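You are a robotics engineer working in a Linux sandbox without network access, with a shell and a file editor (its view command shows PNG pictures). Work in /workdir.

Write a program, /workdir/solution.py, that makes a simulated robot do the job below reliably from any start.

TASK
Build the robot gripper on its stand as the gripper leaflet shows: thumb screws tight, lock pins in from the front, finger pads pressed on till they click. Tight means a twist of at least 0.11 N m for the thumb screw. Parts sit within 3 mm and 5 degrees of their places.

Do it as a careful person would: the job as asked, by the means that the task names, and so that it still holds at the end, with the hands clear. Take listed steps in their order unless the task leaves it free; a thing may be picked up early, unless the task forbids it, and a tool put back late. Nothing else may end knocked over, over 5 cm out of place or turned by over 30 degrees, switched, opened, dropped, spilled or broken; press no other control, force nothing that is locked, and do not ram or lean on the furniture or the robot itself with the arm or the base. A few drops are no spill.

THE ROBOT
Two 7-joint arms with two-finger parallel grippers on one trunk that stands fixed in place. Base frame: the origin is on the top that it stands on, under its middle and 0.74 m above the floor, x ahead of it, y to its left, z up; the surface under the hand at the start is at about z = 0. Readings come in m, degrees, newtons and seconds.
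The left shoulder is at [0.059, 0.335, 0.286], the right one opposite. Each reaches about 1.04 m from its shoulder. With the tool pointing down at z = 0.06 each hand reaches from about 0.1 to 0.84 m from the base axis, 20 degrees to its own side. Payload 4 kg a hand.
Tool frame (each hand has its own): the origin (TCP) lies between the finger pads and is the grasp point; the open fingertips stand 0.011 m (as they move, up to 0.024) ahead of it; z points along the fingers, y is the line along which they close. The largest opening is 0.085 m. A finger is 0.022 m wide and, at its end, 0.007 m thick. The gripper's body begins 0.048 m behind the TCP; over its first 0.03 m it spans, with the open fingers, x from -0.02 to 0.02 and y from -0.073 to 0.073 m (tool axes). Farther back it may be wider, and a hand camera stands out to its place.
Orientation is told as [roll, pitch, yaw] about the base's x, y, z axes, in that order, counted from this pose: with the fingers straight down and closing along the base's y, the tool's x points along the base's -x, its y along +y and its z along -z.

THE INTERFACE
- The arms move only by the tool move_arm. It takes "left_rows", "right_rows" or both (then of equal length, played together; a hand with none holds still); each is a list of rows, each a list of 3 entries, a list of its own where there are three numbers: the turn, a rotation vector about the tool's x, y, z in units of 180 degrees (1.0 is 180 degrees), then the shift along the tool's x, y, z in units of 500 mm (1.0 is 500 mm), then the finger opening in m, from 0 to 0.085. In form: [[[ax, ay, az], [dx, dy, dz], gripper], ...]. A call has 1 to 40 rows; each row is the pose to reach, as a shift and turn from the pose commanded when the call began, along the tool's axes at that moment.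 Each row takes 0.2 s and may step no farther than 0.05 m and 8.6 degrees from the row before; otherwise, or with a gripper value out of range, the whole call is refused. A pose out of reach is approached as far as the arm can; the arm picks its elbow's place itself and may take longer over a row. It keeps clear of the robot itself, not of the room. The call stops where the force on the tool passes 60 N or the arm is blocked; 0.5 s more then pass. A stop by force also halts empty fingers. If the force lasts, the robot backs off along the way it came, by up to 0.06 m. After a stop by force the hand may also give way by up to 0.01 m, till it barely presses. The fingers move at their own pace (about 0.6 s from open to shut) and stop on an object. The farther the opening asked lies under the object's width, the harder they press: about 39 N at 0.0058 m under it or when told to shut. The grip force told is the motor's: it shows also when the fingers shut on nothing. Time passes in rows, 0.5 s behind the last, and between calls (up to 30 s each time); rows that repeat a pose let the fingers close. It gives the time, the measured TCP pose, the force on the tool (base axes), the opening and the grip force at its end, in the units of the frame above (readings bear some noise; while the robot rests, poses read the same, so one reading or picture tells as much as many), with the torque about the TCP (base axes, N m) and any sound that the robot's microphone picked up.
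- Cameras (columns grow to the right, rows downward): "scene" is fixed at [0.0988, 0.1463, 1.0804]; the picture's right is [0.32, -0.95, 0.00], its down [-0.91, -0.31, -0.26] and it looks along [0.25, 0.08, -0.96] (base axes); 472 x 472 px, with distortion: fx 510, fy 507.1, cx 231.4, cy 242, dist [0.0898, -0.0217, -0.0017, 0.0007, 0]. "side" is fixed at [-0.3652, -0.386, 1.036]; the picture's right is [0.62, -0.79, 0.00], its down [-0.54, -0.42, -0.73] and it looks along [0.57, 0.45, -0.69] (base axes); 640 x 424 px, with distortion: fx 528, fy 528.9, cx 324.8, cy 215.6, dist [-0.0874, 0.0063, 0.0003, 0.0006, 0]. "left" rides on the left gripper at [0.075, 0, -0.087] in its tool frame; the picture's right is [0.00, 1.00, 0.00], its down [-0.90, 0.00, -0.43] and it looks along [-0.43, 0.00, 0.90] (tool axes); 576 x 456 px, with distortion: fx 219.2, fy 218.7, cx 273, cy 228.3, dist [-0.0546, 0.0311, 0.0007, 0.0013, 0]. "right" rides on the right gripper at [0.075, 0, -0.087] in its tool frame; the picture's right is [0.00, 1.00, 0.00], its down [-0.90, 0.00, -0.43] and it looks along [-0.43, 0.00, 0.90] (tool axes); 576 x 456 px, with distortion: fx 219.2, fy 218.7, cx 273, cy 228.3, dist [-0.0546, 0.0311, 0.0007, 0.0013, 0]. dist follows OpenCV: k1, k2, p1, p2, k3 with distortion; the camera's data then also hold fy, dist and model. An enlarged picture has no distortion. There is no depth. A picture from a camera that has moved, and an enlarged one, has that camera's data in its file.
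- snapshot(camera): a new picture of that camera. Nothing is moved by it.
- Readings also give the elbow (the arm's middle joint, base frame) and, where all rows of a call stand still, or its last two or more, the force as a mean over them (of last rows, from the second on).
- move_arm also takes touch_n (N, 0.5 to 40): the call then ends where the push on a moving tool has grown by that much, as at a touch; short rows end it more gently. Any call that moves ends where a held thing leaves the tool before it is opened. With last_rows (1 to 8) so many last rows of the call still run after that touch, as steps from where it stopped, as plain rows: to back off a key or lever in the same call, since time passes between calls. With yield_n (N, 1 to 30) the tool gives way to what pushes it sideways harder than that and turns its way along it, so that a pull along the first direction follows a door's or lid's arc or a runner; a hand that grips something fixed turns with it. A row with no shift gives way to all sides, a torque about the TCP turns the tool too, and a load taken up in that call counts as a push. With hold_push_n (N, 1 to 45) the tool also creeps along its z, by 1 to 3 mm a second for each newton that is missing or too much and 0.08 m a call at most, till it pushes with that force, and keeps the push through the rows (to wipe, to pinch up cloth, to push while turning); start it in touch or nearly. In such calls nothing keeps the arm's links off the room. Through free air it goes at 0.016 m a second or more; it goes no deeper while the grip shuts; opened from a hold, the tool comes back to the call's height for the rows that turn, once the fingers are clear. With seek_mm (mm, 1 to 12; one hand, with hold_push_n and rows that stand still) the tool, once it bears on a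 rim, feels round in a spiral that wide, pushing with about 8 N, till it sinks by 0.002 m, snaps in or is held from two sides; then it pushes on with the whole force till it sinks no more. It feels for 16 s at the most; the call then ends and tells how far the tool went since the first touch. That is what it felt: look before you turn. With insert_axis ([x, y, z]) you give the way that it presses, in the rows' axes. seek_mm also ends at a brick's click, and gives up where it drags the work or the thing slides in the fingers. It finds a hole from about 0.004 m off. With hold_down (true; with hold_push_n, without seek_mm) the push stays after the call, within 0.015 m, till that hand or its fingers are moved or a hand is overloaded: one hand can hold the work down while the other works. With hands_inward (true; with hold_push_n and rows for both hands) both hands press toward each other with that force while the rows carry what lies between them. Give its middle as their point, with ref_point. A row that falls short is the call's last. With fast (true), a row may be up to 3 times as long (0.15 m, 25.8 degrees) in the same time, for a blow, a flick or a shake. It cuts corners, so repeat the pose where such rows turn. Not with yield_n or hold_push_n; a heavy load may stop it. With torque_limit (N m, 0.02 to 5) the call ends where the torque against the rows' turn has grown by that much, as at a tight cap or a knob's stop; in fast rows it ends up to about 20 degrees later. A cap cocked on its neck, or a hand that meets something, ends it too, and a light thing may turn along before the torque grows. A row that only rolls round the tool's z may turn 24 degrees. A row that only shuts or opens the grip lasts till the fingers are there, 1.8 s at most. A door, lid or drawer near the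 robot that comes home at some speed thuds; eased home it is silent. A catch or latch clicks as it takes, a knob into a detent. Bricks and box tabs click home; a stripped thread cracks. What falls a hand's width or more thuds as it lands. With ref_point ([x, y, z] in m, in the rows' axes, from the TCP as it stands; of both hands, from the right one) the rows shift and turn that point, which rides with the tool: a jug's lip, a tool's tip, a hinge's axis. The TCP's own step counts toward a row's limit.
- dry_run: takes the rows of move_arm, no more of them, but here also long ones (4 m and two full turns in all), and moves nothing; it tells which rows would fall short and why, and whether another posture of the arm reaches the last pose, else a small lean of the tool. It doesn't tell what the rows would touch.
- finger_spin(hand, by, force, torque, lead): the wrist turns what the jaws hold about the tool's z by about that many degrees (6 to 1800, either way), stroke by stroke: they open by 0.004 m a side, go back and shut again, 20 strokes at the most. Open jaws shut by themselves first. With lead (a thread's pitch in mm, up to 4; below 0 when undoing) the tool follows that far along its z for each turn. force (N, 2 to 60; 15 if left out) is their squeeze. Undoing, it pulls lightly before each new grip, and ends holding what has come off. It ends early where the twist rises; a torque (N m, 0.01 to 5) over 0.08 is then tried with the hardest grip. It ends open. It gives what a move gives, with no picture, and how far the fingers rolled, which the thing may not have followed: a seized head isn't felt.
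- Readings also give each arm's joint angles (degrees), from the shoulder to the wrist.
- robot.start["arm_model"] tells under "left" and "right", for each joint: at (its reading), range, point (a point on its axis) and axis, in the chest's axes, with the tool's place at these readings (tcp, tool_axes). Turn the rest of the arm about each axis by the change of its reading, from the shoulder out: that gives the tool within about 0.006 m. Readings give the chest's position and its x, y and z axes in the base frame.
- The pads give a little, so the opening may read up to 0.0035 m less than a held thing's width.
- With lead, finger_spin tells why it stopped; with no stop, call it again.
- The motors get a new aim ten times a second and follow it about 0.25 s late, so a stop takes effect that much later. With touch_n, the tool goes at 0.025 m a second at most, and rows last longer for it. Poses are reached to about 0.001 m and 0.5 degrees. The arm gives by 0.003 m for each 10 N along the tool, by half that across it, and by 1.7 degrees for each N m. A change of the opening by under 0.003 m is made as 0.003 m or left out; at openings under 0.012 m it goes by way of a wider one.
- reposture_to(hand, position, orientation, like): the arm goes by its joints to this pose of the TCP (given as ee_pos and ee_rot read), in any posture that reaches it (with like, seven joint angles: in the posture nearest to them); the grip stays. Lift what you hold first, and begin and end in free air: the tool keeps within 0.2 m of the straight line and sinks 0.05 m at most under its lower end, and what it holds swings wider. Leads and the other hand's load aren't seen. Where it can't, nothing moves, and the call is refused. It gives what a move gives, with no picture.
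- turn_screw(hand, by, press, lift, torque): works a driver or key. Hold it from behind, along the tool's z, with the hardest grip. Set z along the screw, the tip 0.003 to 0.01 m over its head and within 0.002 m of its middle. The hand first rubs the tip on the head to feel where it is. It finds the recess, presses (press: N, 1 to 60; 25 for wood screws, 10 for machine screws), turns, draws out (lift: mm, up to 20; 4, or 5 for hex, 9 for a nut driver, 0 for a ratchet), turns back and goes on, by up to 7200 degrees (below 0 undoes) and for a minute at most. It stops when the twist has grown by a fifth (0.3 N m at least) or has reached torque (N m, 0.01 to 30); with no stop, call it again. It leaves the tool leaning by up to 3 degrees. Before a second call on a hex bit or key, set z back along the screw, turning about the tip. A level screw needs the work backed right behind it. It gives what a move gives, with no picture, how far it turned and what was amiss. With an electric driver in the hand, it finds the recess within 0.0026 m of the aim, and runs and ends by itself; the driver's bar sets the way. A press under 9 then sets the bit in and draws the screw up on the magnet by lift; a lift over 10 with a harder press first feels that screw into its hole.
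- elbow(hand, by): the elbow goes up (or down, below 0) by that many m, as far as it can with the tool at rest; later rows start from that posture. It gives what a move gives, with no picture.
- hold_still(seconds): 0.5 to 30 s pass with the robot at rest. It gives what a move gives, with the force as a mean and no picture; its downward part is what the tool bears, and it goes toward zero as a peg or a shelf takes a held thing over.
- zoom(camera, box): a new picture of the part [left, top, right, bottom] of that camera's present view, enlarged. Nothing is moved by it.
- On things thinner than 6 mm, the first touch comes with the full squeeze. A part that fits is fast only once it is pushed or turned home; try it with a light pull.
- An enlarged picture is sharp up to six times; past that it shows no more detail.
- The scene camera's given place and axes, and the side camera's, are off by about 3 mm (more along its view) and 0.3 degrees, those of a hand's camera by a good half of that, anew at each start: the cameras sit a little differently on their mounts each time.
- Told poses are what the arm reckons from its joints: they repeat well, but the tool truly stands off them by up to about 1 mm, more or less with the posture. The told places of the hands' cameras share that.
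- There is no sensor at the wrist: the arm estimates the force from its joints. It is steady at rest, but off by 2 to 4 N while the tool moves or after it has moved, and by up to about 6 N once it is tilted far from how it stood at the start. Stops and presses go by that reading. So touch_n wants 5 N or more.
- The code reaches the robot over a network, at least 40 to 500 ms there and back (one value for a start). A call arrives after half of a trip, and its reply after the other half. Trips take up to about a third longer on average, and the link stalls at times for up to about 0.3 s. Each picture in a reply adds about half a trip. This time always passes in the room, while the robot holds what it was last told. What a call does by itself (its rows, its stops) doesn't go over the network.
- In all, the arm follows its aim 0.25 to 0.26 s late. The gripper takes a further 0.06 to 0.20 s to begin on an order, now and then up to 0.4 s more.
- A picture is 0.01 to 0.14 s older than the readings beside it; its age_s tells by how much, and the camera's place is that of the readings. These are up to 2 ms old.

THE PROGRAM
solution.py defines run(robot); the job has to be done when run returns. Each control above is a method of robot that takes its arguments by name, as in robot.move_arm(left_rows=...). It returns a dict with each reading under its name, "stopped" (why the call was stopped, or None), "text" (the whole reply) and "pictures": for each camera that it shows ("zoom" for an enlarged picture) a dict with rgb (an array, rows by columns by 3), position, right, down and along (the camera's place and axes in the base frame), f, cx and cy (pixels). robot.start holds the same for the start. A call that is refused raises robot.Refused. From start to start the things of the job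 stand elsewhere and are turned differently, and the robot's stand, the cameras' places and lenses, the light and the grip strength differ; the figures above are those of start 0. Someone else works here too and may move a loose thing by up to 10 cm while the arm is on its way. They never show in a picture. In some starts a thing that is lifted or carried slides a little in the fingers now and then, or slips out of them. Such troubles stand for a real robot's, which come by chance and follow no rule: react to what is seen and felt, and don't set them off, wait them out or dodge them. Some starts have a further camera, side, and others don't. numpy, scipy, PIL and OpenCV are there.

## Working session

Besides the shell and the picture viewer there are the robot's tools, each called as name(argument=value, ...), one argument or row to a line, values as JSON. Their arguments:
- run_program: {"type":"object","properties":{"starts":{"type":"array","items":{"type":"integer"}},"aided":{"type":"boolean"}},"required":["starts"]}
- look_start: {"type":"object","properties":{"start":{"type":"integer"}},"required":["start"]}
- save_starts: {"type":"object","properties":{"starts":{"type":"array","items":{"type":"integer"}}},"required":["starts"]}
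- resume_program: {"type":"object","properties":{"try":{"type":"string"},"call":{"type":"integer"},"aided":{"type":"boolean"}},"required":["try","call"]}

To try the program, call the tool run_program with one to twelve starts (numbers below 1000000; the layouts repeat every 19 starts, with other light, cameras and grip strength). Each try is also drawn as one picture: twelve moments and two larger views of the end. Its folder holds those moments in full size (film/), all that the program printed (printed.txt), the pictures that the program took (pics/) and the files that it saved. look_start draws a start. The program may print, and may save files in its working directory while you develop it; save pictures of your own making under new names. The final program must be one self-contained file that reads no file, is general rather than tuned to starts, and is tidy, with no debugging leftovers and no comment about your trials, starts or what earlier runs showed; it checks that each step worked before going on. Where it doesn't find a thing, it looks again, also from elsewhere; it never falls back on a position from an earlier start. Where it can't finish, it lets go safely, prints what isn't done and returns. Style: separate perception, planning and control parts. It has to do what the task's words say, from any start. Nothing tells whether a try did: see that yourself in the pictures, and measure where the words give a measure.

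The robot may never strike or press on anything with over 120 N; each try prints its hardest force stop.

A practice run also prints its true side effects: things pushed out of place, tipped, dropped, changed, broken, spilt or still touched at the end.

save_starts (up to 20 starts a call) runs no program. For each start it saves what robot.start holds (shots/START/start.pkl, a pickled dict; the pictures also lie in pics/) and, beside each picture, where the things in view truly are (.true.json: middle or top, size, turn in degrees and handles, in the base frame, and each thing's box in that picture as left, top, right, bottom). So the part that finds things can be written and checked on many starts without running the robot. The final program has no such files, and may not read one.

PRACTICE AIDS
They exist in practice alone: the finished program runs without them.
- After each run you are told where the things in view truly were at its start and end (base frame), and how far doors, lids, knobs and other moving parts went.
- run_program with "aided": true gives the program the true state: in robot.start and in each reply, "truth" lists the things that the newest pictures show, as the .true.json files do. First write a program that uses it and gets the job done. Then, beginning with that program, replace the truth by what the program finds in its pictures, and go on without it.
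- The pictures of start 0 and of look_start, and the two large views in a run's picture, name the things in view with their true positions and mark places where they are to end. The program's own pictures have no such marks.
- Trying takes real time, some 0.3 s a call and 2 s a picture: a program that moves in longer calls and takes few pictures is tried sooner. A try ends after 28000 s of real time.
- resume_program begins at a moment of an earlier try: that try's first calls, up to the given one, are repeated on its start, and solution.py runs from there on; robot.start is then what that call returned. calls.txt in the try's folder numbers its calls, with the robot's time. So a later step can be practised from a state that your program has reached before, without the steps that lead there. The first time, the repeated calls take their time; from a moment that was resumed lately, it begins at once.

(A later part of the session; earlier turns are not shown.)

run_program(
  starts=[78,79,82,83,85,90,91,94,96,118],
)

```text
start 78: the program ran to its end; ended at 1502 s after 769 calls; force stops 0; side effects: none; picture: runs/040_start78/film.png
truly, at the start (base frame, m): jaw rack middle [0.173, 0.222, 0.018], turned -130.0 degrees; gripper finger middle [0.439, 0.426, 0.042], turned -94.0 degrees; lock pin middle [0.315, 0.419, 0.026], turned -94.0 degrees; jaw sensor middle [0.359, 0.255, 0.033], turned -94.0 degrees; jaw rack middle [0.448, 0.156, 0.018], turned -158.0 degrees; gripper finger middle [0.456, -0.094, 0.042], turned 89.0 degrees; lock pin middle [0.318, -0.08, 0.026], turned -96.0 degrees; jaw sensor middle [0.356, -0.246, 0.033], turned -96.0 degrees; jaw pinion middle [0.241, 0.094, 0.012], turned -60.0 degrees; gripper cover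 middle [0.425, -0.204, 0.019], turned -96.0 degrees; wrist camera middle [0.099, 0.101, 0.01], turned -147.0 degrees; finger pad middle [0.298, 0.282, 0.019], turned 131.0 degrees; thumb screw middle [0.363, 0.306, 0.027], turned 86.0 degrees; finger pad middle [0.292, -0.227, 0.019], turned -96.0 degrees; thumb screw middle [0.362, -0.195, 0.027], turned 84.0 degrees; right parts board middle [0.361, -0.164, 0.018], turned -96.0 degrees
truly, at the end (base frame, m): jaw rack middle [0.365, 0.053, 0.076], turned 90.0 degrees; gripper finger middle [0.359, 0.032, 0.109], turned 90.0 degrees; lock pin middle [0.352, 0.026, 0.085], turned -90.0 degrees; jaw sensor middle [0.325, 0.122, 0.069], turned 90.0 degrees; jaw rack middle [0.351, 0.068, 0.076], turned -91.0 degrees; gripper finger middle [0.358, 0.089, 0.109], turned -91.0 degrees; lock pin middle [0.352, 0.095, 0.085], turned -91.0 degrees; jaw sensor middle [0.325, -0.002, 0.069], turned 90.0 degrees; jaw pinion middle [0.358, 0.06, 0.07], turned -149.0 degrees; gripper cover middle [0.358, 0.06, 0.073], turned -90.0 degrees; wrist camera middle [0.32, 0.06, 0.063], turned -90.0 degrees; finger pad middle [0.358, 0.079, 0.136], turned -91.0 degrees; thumb screw middle [0.358, 0.124, 0.081], turned -117.0 degrees; finger pad middle [0.359, 0.042, 0.136], turned -90.0 degrees; thumb screw middle [0.358, -0.004, 0.081], turned 135.0 degrees
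Trying again: the right arm was stopped on its way (stopped (right hand): the held thing left the tool).
Looking again: the rack has slipped out of the fingers.
The gripper is built.
calls 769 cpu 224

start 79: the program ran to its end; ended at 1458 s after 768 calls; force stops 0; side effects: none; picture: runs/040_start79/film.png
truly, at the start (base frame, m): jaw rack middle [0.078, 0.204, 0.018], turned 153.0 degrees; gripper finger middle [0.44, 0.337, 0.042], turned -57.0 degrees; lock pin middle [0.308, 0.347, 0.026], turned -86.0 degrees; jaw sensor middle [0.374, 0.19, 0.033], turned -86.0 degrees; jaw rack middle [0.253, 0.075, 0.018], turned -152.0 degrees; gripper finger middle [0.425, -0.044, 0.042], turned -81.0 degrees; lock pin middle [0.305, -0.078, 0.026], turned -81.0 degrees; jaw sensor middle [0.386, -0.229, 0.033], turned -81.0 degrees; jaw pinion middle [0.569, 0.441, 0.012], turned -174.0 degrees; gripper cover middle [0.441, -0.169, 0.019], turned -81.0 degrees; wrist camera middle [0.472, 0.128, 0.01], turned -175.0 degrees; finger pad middle [0.308, 0.198, 0.019], turned -86.0 degrees; thumb screw middle [0.371, 0.242, 0.027], turned 94.0 degrees; finger pad middle [0.319, -0.227, 0.019], turned -81.0 degrees; thumb screw middle [0.377, -0.177, 0.027], turned 99.0 degrees; right parts board middle [0.369, -0.148, 0.018], turned -81.0 degrees
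truly, at the end (base frame, m): jaw rack middle [0.365, 0.052, 0.076], turned 90.0 degrees; gripper finger middle [0.358, 0.031, 0.109], turned 90.0 degrees; lock pin middle [0.352, 0.025, 0.085], turned -91.0 degrees; jaw sensor middle [0.325, 0.122, 0.069], turned 90.0 degrees; jaw rack middle [0.351, 0.067, 0.076], turned -90.0 degrees; gripper finger middle [0.358, 0.089, 0.109], turned -90.0 degrees; lock pin middle [0.351, 0.095, 0.085], turned -91.0 degrees; jaw sensor middle [0.325, -0.002, 0.069], turned 89.0 degrees; jaw pinion middle [0.358, 0.06, 0.07], turned 94.0 degrees; gripper cover middle [0.358, 0.059, 0.073], turned -90.0 degrees; wrist camera middle [0.32, 0.06, 0.063], turned -90.0 degrees; finger pad middle [0.358, 0.079, 0.136], turned 89.0 degrees; thumb screw middle [0.358, 0.124, 0.081], turned -41.0 degrees; finger pad middle [0.358, 0.041, 0.136], turned -90.0 degrees; thumb screw middle [0.358, -0.004, 0.081], turned 140.0 degrees
The gripper is built.
calls 768 cpu 206

start 82: the program ran to its end; ended at 1620 s after 786 calls; force stops 0; side effects: none; picture: runs/040_start82/film.png
truly, at the start (base frame, m): jaw rack middle [0.568, 0.288, 0.018], turned 39.0 degrees; gripper finger middle [0.383, 0.297, 0.042], turned -62.0 degrees; lock pin middle [0.248, 0.281, 0.026], turned -78.0 degrees; jaw sensor middle [0.336, 0.135, 0.033], turned -78.0 degrees; jaw rack middle [0.183, -0.098, 0.018], turned 166.0 degrees; gripper finger middle [0.341, -0.189, 0.042], turned -97.0 degrees; lock pin middle [0.217, -0.189, 0.026], turned -97.0 degrees; jaw sensor middle [0.252, -0.356, 0.033], turned -97.0 degrees; jaw pinion middle [0.275, 0.031, 0.012], turned -60.0 degrees; gripper cover middle [0.322, -0.314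, 0.019], turned -97.0 degrees; wrist camera middle [0.148, -0.246, 0.016], turned -139.0 degrees; finger pad middle [0.275, 0.119, 0.019], turned 113.0 degrees; thumb screw middle [0.325, 0.186, 0.027], turned 102.0 degrees; finger pad middle [0.211, -0.32, 0.019], turned 155.0 degrees; thumb screw middle [0.259, -0.304, 0.027], turned 83.0 degrees; gripper leaflet middle [0.614, -0.013, 0.133], turned -74.0 degrees
truly, at the end (base frame, m): jaw rack middle [0.365, -0.048, 0.076], turned 90.0 degrees; gripper finger middle [0.359, -0.069, 0.109], turned 90.0 degrees; lock pin middle [0.352, -0.075, 0.085], turned -90.0 degrees; jaw sensor middle [0.325, 0.022, 0.069], turned 90.0 degrees; jaw rack middle [0.352, -0.032, 0.076], turned -90.0 degrees; gripper finger middle [0.359, -0.01, 0.109], turned -90.0 degrees; lock pin middle [0.352, -0.004, 0.085], turned -90.0 degrees; jaw sensor middle [0.325, -0.102, 0.069], turned 90.0 degrees; jaw pinion middle [0.358, -0.04, 0.07], turned 0.0 degrees; gripper cover middle [0.358, -0.04, 0.073], turned 90.0 degrees; wrist camera middle [0.32, -0.04, 0.063], turned -90.0 degrees; finger pad middle [0.359, -0.02, 0.136], turned -90.0 degrees; thumb screw middle [0.358, 0.024, 0.081], turned -135.0 degrees; finger pad middle [0.359, -0.06, 0.137], turned 90.0 degrees; thumb screw middle [0.358, -0.104, 0.081], turned 138.0 degrees
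The gripper is built.
calls 786 cpu 201

start 83: the program ran to its end; ended at 1647 s after 835 calls; force stops 0; side effects: none; picture: runs/040_start83/film.png
truly, at the start (base frame, m): jaw rack middle [0.155, 0.074, 0.018], turned 156.0 degrees; gripper finger middle [0.44, 0.381, 0.042], turned -91.0 degrees; lock pin middle [0.316, 0.368, 0.026], turned -91.0 degrees; jaw sensor middle [0.368, 0.206, 0.033], turned -91.0 degrees; jaw rack middle [0.24, 0.086, 0.018], turned -112.0 degrees; gripper finger middle [0.429, -0.092, 0.042], turned 152.0 degrees; lock pin middle [0.298, -0.129, 0.026], turned -84.0 degrees; jaw sensor middle [0.371, -0.283, 0.033], turned -84.0 degrees; jaw pinion middle [0.448, 0.199, 0.02], turned 84.0 degrees; gripper cover middle [0.43, -0.227, 0.019], turned -84.0 degrees; wrist camera middle [0.482, 0.003, 0.01], turned 120.0 degrees; finger pad middle [0.306, 0.243, 0.019], turned 45.0 degrees; thumb screw middle [0.369, 0.258, 0.027], turned 89.0 degrees; finger pad middle [0.304, -0.278, 0.019], turned -84.0 degrees; thumb screw middle [0.366, -0.231, 0.027], turned 96.0 degrees; left parts board middle [0.366, 0.288, 0.018], turned -91.0 degrees
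truly, at the end (base frame, m): jaw rack middle [0.365, 0.053, 0.076], turned 90.0 degrees; gripper finger middle [0.359, 0.032, 0.109], turned 90.0 degrees; lock pin middle [0.352, 0.026, 0.085], turned -91.0 degrees; jaw sensor middle [0.325, 0.122, 0.069], turned 90.0 degrees; jaw rack middle [0.351, 0.068, 0.076], turned -90.0 degrees; gripper finger middle [0.358, 0.09, 0.109], turned -90.0 degrees; lock pin middle [0.351, 0.095, 0.085], turned -91.0 degrees; jaw sensor middle [0.325, -0.002, 0.069], turned -90.0 degrees; jaw pinion middle [0.358, 0.06, 0.07], turned 61.0 degrees; gripper cover middle [0.358, 0.06, 0.073], turned -90.0 degrees; wrist camera middle [0.32, 0.06, 0.063], turned -90.0 degrees; finger pad middle [0.358, 0.08, 0.136], turned -91.0 degrees; thumb screw middle [0.358, 0.124, 0.081], turned -40.0 degrees; finger pad middle [0.359, 0.043, 0.136], turned -90.0 degrees; thumb screw middle [0.358, -0.004, 0.081], turned 139.0 degrees
Looking again: the pinion isn't where it was.
Looking again: the finger has slipped out of the fingers.
The gripper is built.
calls 835 cpu 228

start 85: the program ran to its end; ended at 1563 s after 816 calls; force stops 0; side effects: none; picture: runs/040_start85/film.png
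truly, at the start (base frame, m): jaw rack middle [0.422, 0.001, 0.018], turned -122.0 degrees; gripper finger middle [0.293, 0.185, 0.042], turned -95.0 degrees; lock pin middle [0.168, 0.18, 0.026], turned -95.0 degrees; jaw sensor middle [0.21, 0.015, 0.033], turned -95.0 degrees; jaw rack middle [0.211, -0.139, 0.018], turned -74.0 degrees; gripper finger middle [0.349, -0.277, 0.042], turned 155.0 degrees; lock pin middle [0.208, -0.302, 0.026], turned -86.0 degrees; jaw sensor middle [0.275, -0.459, 0.033], turned -86.0 degrees; jaw pinion middle [0.163, -0.01, 0.02], turned -11.0 degrees; gripper cover middle [0.336, -0.405, 0.019], turned -86.0 degrees; wrist camera middle [0.508, -0.17, 0.01], turned 95.0 degrees; finger pad middle [0.149, 0.045, 0.019], turned 6.0 degrees; thumb screw middle [0.214, 0.067, 0.027], turned 85.0 degrees; finger pad middle [0.209, -0.452, 0.019], turned -86.0 degrees; thumb screw middle [0.272, -0.407, 0.027], turned 94.0 degrees; gripper leaflet middle [0.644, -0.075, 0.133], turned -85.0 degrees
truly, at the end (base frame, m): jaw rack middle [0.352, -0.133, 0.076], turned -90.0 degrees; gripper finger middle [0.359, -0.169, 0.109], turned 90.0 degrees; lock pin middle [0.352, -0.175, 0.085], turned -90.0 degrees; jaw sensor middle [0.325, -0.078, 0.069], turned 89.0 degrees; jaw rack middle [0.365, -0.148, 0.076], turned 90.0 degrees; gripper finger middle [0.359, -0.112, 0.109], turned -90.0 degrees; lock pin middle [0.352, -0.105, 0.085], turned -90.0 degrees; jaw sensor middle [0.325, -0.202, 0.069], turned 90.0 degrees; jaw pinion middle [0.358, -0.14, 0.07], turned -117.0 degrees; gripper cover middle [0.358, -0.14, 0.073], turned 90.0 degrees; wrist camera middle [0.32, -0.14, 0.063], turned -90.0 degrees; finger pad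 middle [0.359, -0.121, 0.136], turned -90.0 degrees; thumb screw middle [0.358, -0.076, 0.081], turned -43.0 degrees; finger pad middle [0.359, -0.159, 0.136], turned -90.0 degrees; thumb screw middle [0.358, -0.204, 0.081], turned -163.0 degrees
Trying again: the right hand was stopped on its way out (stopped in row 2 (right hand): the held thing left the tool).
Looking again: the wrist camera has slipped out of the fingers.
Looking again: the wrist camera isn't seen in its seat.
The gripper is built.
calls 816 cpu 229

start 90: the program ran to its end; ended at 1661 s after 795 calls; force stops 0; side effects: none; picture: runs/040_start90/film.png
truly, at the start (base frame, m): jaw rack middle [0.56, 0.109, 0.018], turned 65.0 degrees; gripper finger middle [0.27, 0.207, 0.042], turned -81.0 degrees; lock pin middle [0.15, 0.172, 0.026], turned -81.0 degrees; jaw sensor middle [0.231, 0.022, 0.033], turned -81.0 degrees; jaw rack middle [0.153, -0.165, 0.018], turned -92.0 degrees; gripper finger middle [0.426, -0.303, 0.042], turned 1.0 degrees; lock pin middle [0.282, -0.315, 0.026], turned -93.0 degrees; jaw sensor middle [0.33, -0.479, 0.033], turned -93.0 degrees; jaw pinion middle [0.252, -0.105, 0.012], turned -151.0 degrees; gripper cover middle [0.397, -0.432, 0.019], turned -93.0 degrees; wrist camera middle [0.255, -0.173, 0.01], turned -121.0 degrees; finger pad middle [0.165, 0.042, 0.019], turned -166.0 degrees; thumb screw middle [0.223, 0.074, 0.027], turned 99.0 degrees; finger pad middle [0.265, -0.464, 0.019], turned -93.0 degrees; thumb screw middle [0.333, -0.427, 0.027], turned 87.0 degrees; right parts board middle [0.33, -0.397, 0.018], turned -93.0 degrees
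truly, at the end (base frame, m): jaw rack middle [0.365, -0.148, 0.076], turned 90.0 degrees; gripper finger middle [0.359, -0.168, 0.109], turned 90.0 degrees; lock pin middle [0.352, -0.175, 0.085], turned -90.0 degrees; jaw sensor middle [0.325, -0.078, 0.069], turned 90.0 degrees; jaw rack middle [0.352, -0.132, 0.076], turned -90.0 degrees; gripper finger middle [0.359, -0.11, 0.109], turned -90.0 degrees; lock pin middle [0.352, -0.105, 0.085], turned -90.0 degrees; jaw sensor middle [0.325, -0.202, 0.069], turned 90.0 degrees; jaw pinion middle [0.358, -0.14, 0.07], turned 120.0 degrees; gripper cover middle [0.358, -0.14, 0.073], turned -90.0 degrees; wrist camera middle [0.32, -0.14, 0.063], turned -90.0 degrees; finger pad middle [0.359, -0.12, 0.136], turned 90.0 degrees; thumb screw middle [0.358, -0.076, 0.081], turned -40.0 degrees; finger pad middle [0.359, -0.158, 0.136], turned 90.0 degrees; thumb screw middle [0.358, -0.204, 0.081], turned -11.0 degrees
Looking again: the finger pad isn't where it was.
The gripper is built.
calls 795 cpu 217

start 91: the program ran to its end; ended at 1609 s after 764 calls; force stops 0; side effects: none; picture: runs/040_start91/film.png
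truly, at the start (base frame, m): jaw rack middle [0.064, 0.219, 0.018], turned -56.0 degrees; gripper finger middle [0.329, 0.346, 0.042], turned -129.0 degrees; lock pin middle [0.205, 0.347, 0.026], turned -85.0 degrees; jaw sensor middle [0.274, 0.191, 0.033], turned -85.0 degrees; jaw rack middle [0.119, -0.007, 0.018], turned -171.0 degrees; gripper finger middle [0.359, -0.113, 0.042], turned -93.0 degrees; lock pin middle [0.234, -0.122, 0.026], turned -93.0 degrees; jaw sensor middle [0.281, -0.286, 0.033], turned -93.0 degrees; jaw pinion middle [0.315, 0.222, 0.02], turned -116.0 degrees; gripper cover middle [0.348, -0.239, 0.019], turned -93.0 degrees; wrist camera middle [0.147, -0.208, 0.01], turned 145.0 degrees; finger pad middle [0.203, 0.209, 0.019], turned 42.0 degrees; thumb screw middle [0.27, 0.243, 0.027], turned 95.0 degrees; finger pad middle [0.216, -0.27, 0.019], turned -93.0 degrees; thumb screw middle [0.284, -0.234, 0.027], turned 87.0 degrees; gripper leaflet middle [0.521, 0.096, 0.133], turned -94.0 degrees
truly, at the end (base frame, m): jaw rack middle [0.265, 0.053, 0.076], turned 90.0 degrees; gripper finger middle [0.259, 0.032, 0.109], turned 90.0 degrees; lock pin middle [0.252, 0.026, 0.085], turned -91.0 degrees; jaw sensor middle [0.225, 0.122, 0.069], turned 90.0 degrees; jaw rack middle [0.252, 0.069, 0.076], turned -90.0 degrees; gripper finger middle [0.259, 0.09, 0.109], turned -90.0 degrees; lock pin middle [0.252, 0.095, 0.085], turned -90.0 degrees; jaw sensor middle [0.225, -0.002, 0.069], turned 90.0 degrees; jaw pinion middle [0.258, 0.06, 0.07], turned 119.0 degrees; gripper cover middle [0.259, 0.06, 0.073], turned -90.0 degrees; wrist camera middle [0.22, 0.06, 0.063], turned -90.0 degrees; finger pad middle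 [0.259, 0.079, 0.136], turned -90.0 degrees; thumb screw middle [0.258, 0.124, 0.081], turned -43.0 degrees; finger pad middle [0.259, 0.042, 0.136], turned 90.0 degrees; thumb screw middle [0.258, -0.004, 0.081], turned 115.0 degrees
The gripper is built.
calls 764 cpu 218

start 94: the program ran to its end; ended at 1670 s after 815 calls; force stops 0; side effects: none; picture: runs/040_start94/film.png
truly, at the start (base frame, m): jaw rack middle [0.182, 0.365, 0.018], turned 70.0 degrees; gripper finger middle [0.325, 0.206, 0.042], turned -107.0 degrees; lock pin middle [0.222, 0.254, 0.026], turned -100.0 degrees; jaw sensor middle [0.249, 0.086, 0.033], turned -100.0 degrees; jaw rack middle [0.097, 0.078, 0.018], turned 106.0 degrees; gripper finger middle [0.365, -0.152, 0.042], turned -93.0 degrees; lock pin middle [0.241, -0.16, 0.026], turned -93.0 degrees; jaw sensor middle [0.288, -0.324, 0.033], turned -93.0 degrees; jaw pinion middle [0.347, 0.348, 0.012], turned 77.0 degrees; gripper cover middle [0.355, -0.278, 0.019], turned -93.0 degrees; wrist camera middle [0.191, -0.44, 0.01], turned -87.0 degrees; finger pad middle [0.186, 0.109, 0.019], turned -100.0 degrees; thumb screw middle [0.258, 0.137, 0.027], turned 80.0 degrees; finger pad middle [0.223, -0.309, 0.019], turned -93.0 degrees; thumb screw middle [0.291, -0.272, 0.027], turned 87.0 degrees; gripper leaflet middle [0.53, -0.115, 0.133], turned -96.0 degrees
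truly, at the end (base frame, m): jaw rack middle [0.265, -0.047, 0.076], turned 90.0 degrees; gripper finger middle [0.258, -0.068, 0.109], turned 90.0 degrees; lock pin middle [0.251, -0.074, 0.085], turned -91.0 degrees; jaw sensor middle [0.225, 0.022, 0.069], turned -90.0 degrees; jaw rack middle [0.252, -0.031, 0.076], turned -91.0 degrees; gripper finger middle [0.259, -0.01, 0.109], turned -91.0 degrees; lock pin middle [0.252, -0.004, 0.085], turned -91.0 degrees; jaw sensor middle [0.225, -0.102, 0.069], turned -90.0 degrees; jaw pinion middle [0.258, -0.04, 0.07], turned -31.0 degrees; gripper cover middle [0.258, -0.04, 0.073], turned -90.0 degrees; wrist camera middle [0.22, -0.04, 0.063], turned -90.0 degrees; finger pad middle [0.259, -0.02, 0.136], turned 89.0 degrees; thumb screw middle [0.258, 0.024, 0.081], turned -43.0 degrees; finger pad middle [0.258, -0.058, 0.136], turned 90.0 degrees; thumb screw middle [0.258, -0.104, 0.081], turned 138.0 degrees
Looking again: the rack isn't where it was.
The gripper is built.
calls 815 cpu 223

start 96: the program ran to its end; ended at 1757 s after 833 calls; force stops 0; side effects: none; picture: runs/040_start96/film.png
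truly, at the start (base frame, m): jaw rack middle [0.146, 0.577, 0.018], turned -97.0 degrees; gripper finger middle [0.36, 0.69, 0.042], turned -90.0 degrees; lock pin middle [0.236, 0.674, 0.026], turned -90.0 degrees; jaw sensor middle [0.292, 0.513, 0.033], turned -90.0 degrees; jaw rack middle [0.2, 0.332, 0.018], turned 111.0 degrees; gripper finger middle [0.288, 0.209, 0.042], turned -111.0 degrees; lock pin middle [0.156, 0.196, 0.026], turned -93.0 degrees; jaw sensor middle [0.202, 0.032, 0.033], turned -93.0 degrees; jaw pinion middle [0.493, 0.63, 0.012], turned 163.0 degrees; gripper cover middle [0.269, 0.079, 0.019], turned -93.0 degrees; wrist camera middle [0.18, 0.39, 0.01], turned 34.0 degrees; finger pad middle [0.226, 0.525, 0.019], turned -90.0 degrees; thumb screw middle [0.292, 0.565, 0.027], turned 90.0 degrees; finger pad middle [0.137, 0.048, 0.019], turned -93.0 degrees; thumb screw middle [0.205, 0.084, 0.027], turned 87.0 degrees; right parts board middle [0.203, 0.114, 0.018], turned -93.0 degrees
truly, at the end (base frame, m): jaw rack middle [0.315, 0.352, 0.076], turned 90.0 degrees; gripper finger middle [0.308, 0.332, 0.109], turned 90.0 degrees; lock pin middle [0.302, 0.326, 0.085], turned -90.0 degrees; jaw sensor middle [0.275, 0.422, 0.069], turned -90.0 degrees; jaw rack middle [0.301, 0.369, 0.076], turned -90.0 degrees; gripper finger middle [0.308, 0.389, 0.109], turned -90.0 degrees; lock pin middle [0.301, 0.395, 0.085], turned -92.0 degrees; jaw sensor middle [0.275, 0.298, 0.069], turned 90.0 degrees; jaw pinion middle [0.308, 0.36, 0.07], turned 61.0 degrees; gripper cover middle [0.308, 0.36, 0.073], turned 90.0 degrees; wrist camera middle [0.27, 0.36, 0.063], turned -90.0 degrees; finger pad middle [0.308, 0.379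, 0.136], turned 90.0 degrees; thumb screw middle [0.308, 0.424, 0.081], turned -115.0 degrees; finger pad middle [0.308, 0.342, 0.136], turned 90.0 degrees; thumb screw middle [0.308, 0.296, 0.081], turned 17.0 degrees
The gripper is built.
calls 833 cpu 222

start 118: the program ran to its end; ended at 1720 s after 826 calls; force stops 0; side effects: none; picture: runs/040_start118/film.png
truly, at the start (base frame, m): jaw rack middle [0.05, 0.551, 0.018], turned -120.0 degrees; gripper finger middle [0.36, 0.639, 0.042], turned -90.0 degrees; lock pin middle [0.236, 0.624, 0.026], turned -90.0 degrees; jaw sensor middle [0.292, 0.463, 0.033], turned -90.0 degrees; jaw rack middle [0.254, -0.106, 0.018], turned 130.0 degrees; gripper finger middle [0.353, 0.208, 0.042], turned -27.0 degrees; lock pin middle [0.249, 0.169, 0.026], turned -85.0 degrees; jaw sensor middle [0.318, 0.013, 0.033], turned -85.0 degrees; jaw pinion middle [0.499, 0.545, 0.012], turned 63.0 degrees; gripper cover middle [0.378, 0.068, 0.019], turned -85.0 degrees; wrist camera middle [0.361, 0.383, 0.016], turned -135.0 degrees; finger pad middle [0.226, 0.475, 0.019], turned -90.0 degrees; thumb screw middle [0.241, 0.597, 0.018], turned 147.0 degrees; finger pad middle [0.265, 0.035, 0.019], turned -127.0 degrees; thumb screw middle [0.314, 0.065, 0.027], turned 95.0 degrees; right parts board middle [0.307, 0.094, 0.018], turned -85.0 degrees
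truly, at the end (base frame, m): jaw rack middle [0.302, 0.318, 0.076], turned -90.0 degrees; gripper finger middle [0.309, 0.281, 0.109], turned 90.0 degrees; lock pin middle [0.301, 0.275, 0.085], turned -90.0 degrees; jaw sensor middle [0.275, 0.372, 0.069], turned -90.0 degrees; jaw rack middle [0.315, 0.302, 0.076], turned 90.0 degrees; gripper finger middle [0.309, 0.338, 0.109], turned -90.0 degrees; lock pin middle [0.302, 0.345, 0.085], turned -90.0 degrees; jaw sensor middle [0.275, 0.248, 0.069], turned 90.0 degrees; jaw pinion middle [0.308, 0.31, 0.07], turned 31.0 degrees; gripper cover middle [0.308, 0.31, 0.073], turned 90.0 degrees; wrist camera middle [0.27, 0.31, 0.063], turned -90.0 degrees; finger pad middle [0.309, 0.328, 0.136], turned -90.0 degrees; thumb screw middle [0.308, 0.374, 0.081], turned -84.0 degrees; finger pad middle [0.309, 0.291, 0.136], turned -90.0 degrees; thumb screw middle [0.308, 0.246, 0.081], turned 123.0 degrees
Looking again: the pinion isn't where it was.
The gripper is built.
calls 826 cpu 238
```

```bash
cd /workdir; for r in runs/040_start*; do echo "$r" $(grep '\* closed' $r/log.txt | awk '{printf "%.2f ", $3*1000}') '|' $(grep -m1 misfit $r/log.txt); done; sed -n '/^def pinion_shape/,/^def cover_shape/p' dev/m11_parts.py
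```

```text
runs/040_start118 -0.06 -0.46 -1.13 -0.05 0.75 0.39 0.49 0.30 0.18 0.20 0.14 0.18 0.31 0.44 0.44 | dev mont.py pics runs shots show.py solution.py start0 tmp misfit <0.04 0.07 -0.21 | -0.1 -0.0 -0.5>
runs/040_start78 0.43 0.26 0.06 0.48 1.20 1.09 -0.11 0.56 0.58 0.52 0.50 0.53 0.53 0.47 0.47 | dev mont.py pics runs shots show.py solution.py start0 tmp misfit <-0.20 0.22 0.11 | -0.1 -0.0 -0.3>
runs/040_start79 1.62 1.47 1.55 1.62 1.61 1.10 1.20 0.63 0.97 0.89 0.88 0.89 0.91 0.79 0.79 0.71 0.13 | dev mont.py pics runs shots show.py solution.py start0 tmp misfit <0.14 -0.02 0.10 | 0.3 0.2 4.9>
runs/040_start82 2.32 -0.69 -0.82 -0.69 -0.48 0.17 0.34 0.45 -0.10 0.18 -0.13 -0.48 -0.42 -0.46 -0.46 -0.46 | dev mont.py pics runs shots show.py solution.py start0 tmp misfit <-0.06 0.28 0.05 | 0.2 -0.0 0.8>
runs/040_start83 1.22 1.30 1.45 1.57 1.60 1.36 0.81 0.66 1.20 1.10 1.04 1.07 1.03 0.94 0.94 0.22 | dev mont.py pics runs shots show.py solution.py start0 tmp misfit <-0.21 0.23 0.07 | 0.4 0.0 4.2>
runs/040_start85 0.43 0.36 0.04 0.69 1.40 0.97 1.91 0.58 0.41 0.41 0.28 0.34 0.35 0.24 0.24 | dev mont.py pics runs shots show.py solution.py start0 tmp misfit <-0.06 0.30 -0.19 | -0.3 -0.3 -1.8>
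runs/040_start90 0.23 0.25 0.24 0.73 1.03 0.51 0.52 0.47 0.31 0.32 0.58 0.61 0.57 0.56 0.56 0.02 | dev mont.py pics runs shots show.py solution.py start0 tmp misfit <-0.08 0.27 0.04 | 0.1 -0.0 -0.2>
runs/040_start91 -0.71 -1.01 -1.79 -0.31 0.44 0.05 0.16 0.54 0.48 0.75 0.99 0.95 0.94 0.90 0.90 0.24 | dev mont.py pics runs shots show.py solution.py start0 tmp misfit <-0.21 0.19 -0.29 | -0.2 0.1 0.1>
runs/040_start94 -0.03 -0.06 0.11 1.01 1.16 0.18 1.42 1.28 1.10 1.38 1.45 1.50 1.44 1.35 1.35 0.20 | dev mont.py pics runs shots show.py solution.py start0 tmp misfit <0.22 0.10 -0.39 | -0.0 0.1 -1.1>
runs/040_start96 -1.61 -1.73 -1.69 -0.35 0.41 0.53 -0.43 0.41 0.28 1.10 1.09 1.10 1.10 1.01 1.01 0.16 | dev mont.py pics runs shots show.py solution.py start0 tmp misfit <-0.03 0.31 -0.14 | 0.1 -0.2 -10.1>
def pinion_shape():
    tooth = np.array([(r, side * width / 2, z) for r, width in ((9.3, 3.0), (11.5, 3.3), (13.7, 1.1))
                      for side in (-1, 1) for z in (0, 11)])
    return Shape([Solid(rod(19.3, (0, 11)), "brass"),
                  *[Solid(tooth @ turn(Z, a).T, "brass") for a in range(0, 360, 30)],
                  Solid(lathe((14, 11), (14, 23.3), (12.6, 24)), "brass"),
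                  Solid(rod(6.4, (0, 24)), "hole")])


def rack_shape():
    """A rack: origin under its post, the bar along x."""
    tooth = np.array([(side * width / 2, y, z) for width, y in ((5.2, -14.6), (1.3, -10.3))
                      for side in (-1, 1) for z in (0, 11.5)])
    return Shape([Solid(block((-8.9, 62.9), (-21.7, -14.6), (0, 11.5)), "steel", 0.3),
                  Solid(block((-8.9, 8.9), (-14.6, 7.9), (0, 11.5)), "steel", 0.3),
                  *[Solid(tooth + (13 + 2 * np.pi * n) * X, "steel") for n in range(8)],
                  Solid(block(11.9, 15.9, (11.5, 35.8)), "steel", 0.8),
                  Solid(cross_rod(5.4, (-7.95, 7.95), (0, 26.7)), "hole")])


def cover_shape():
```

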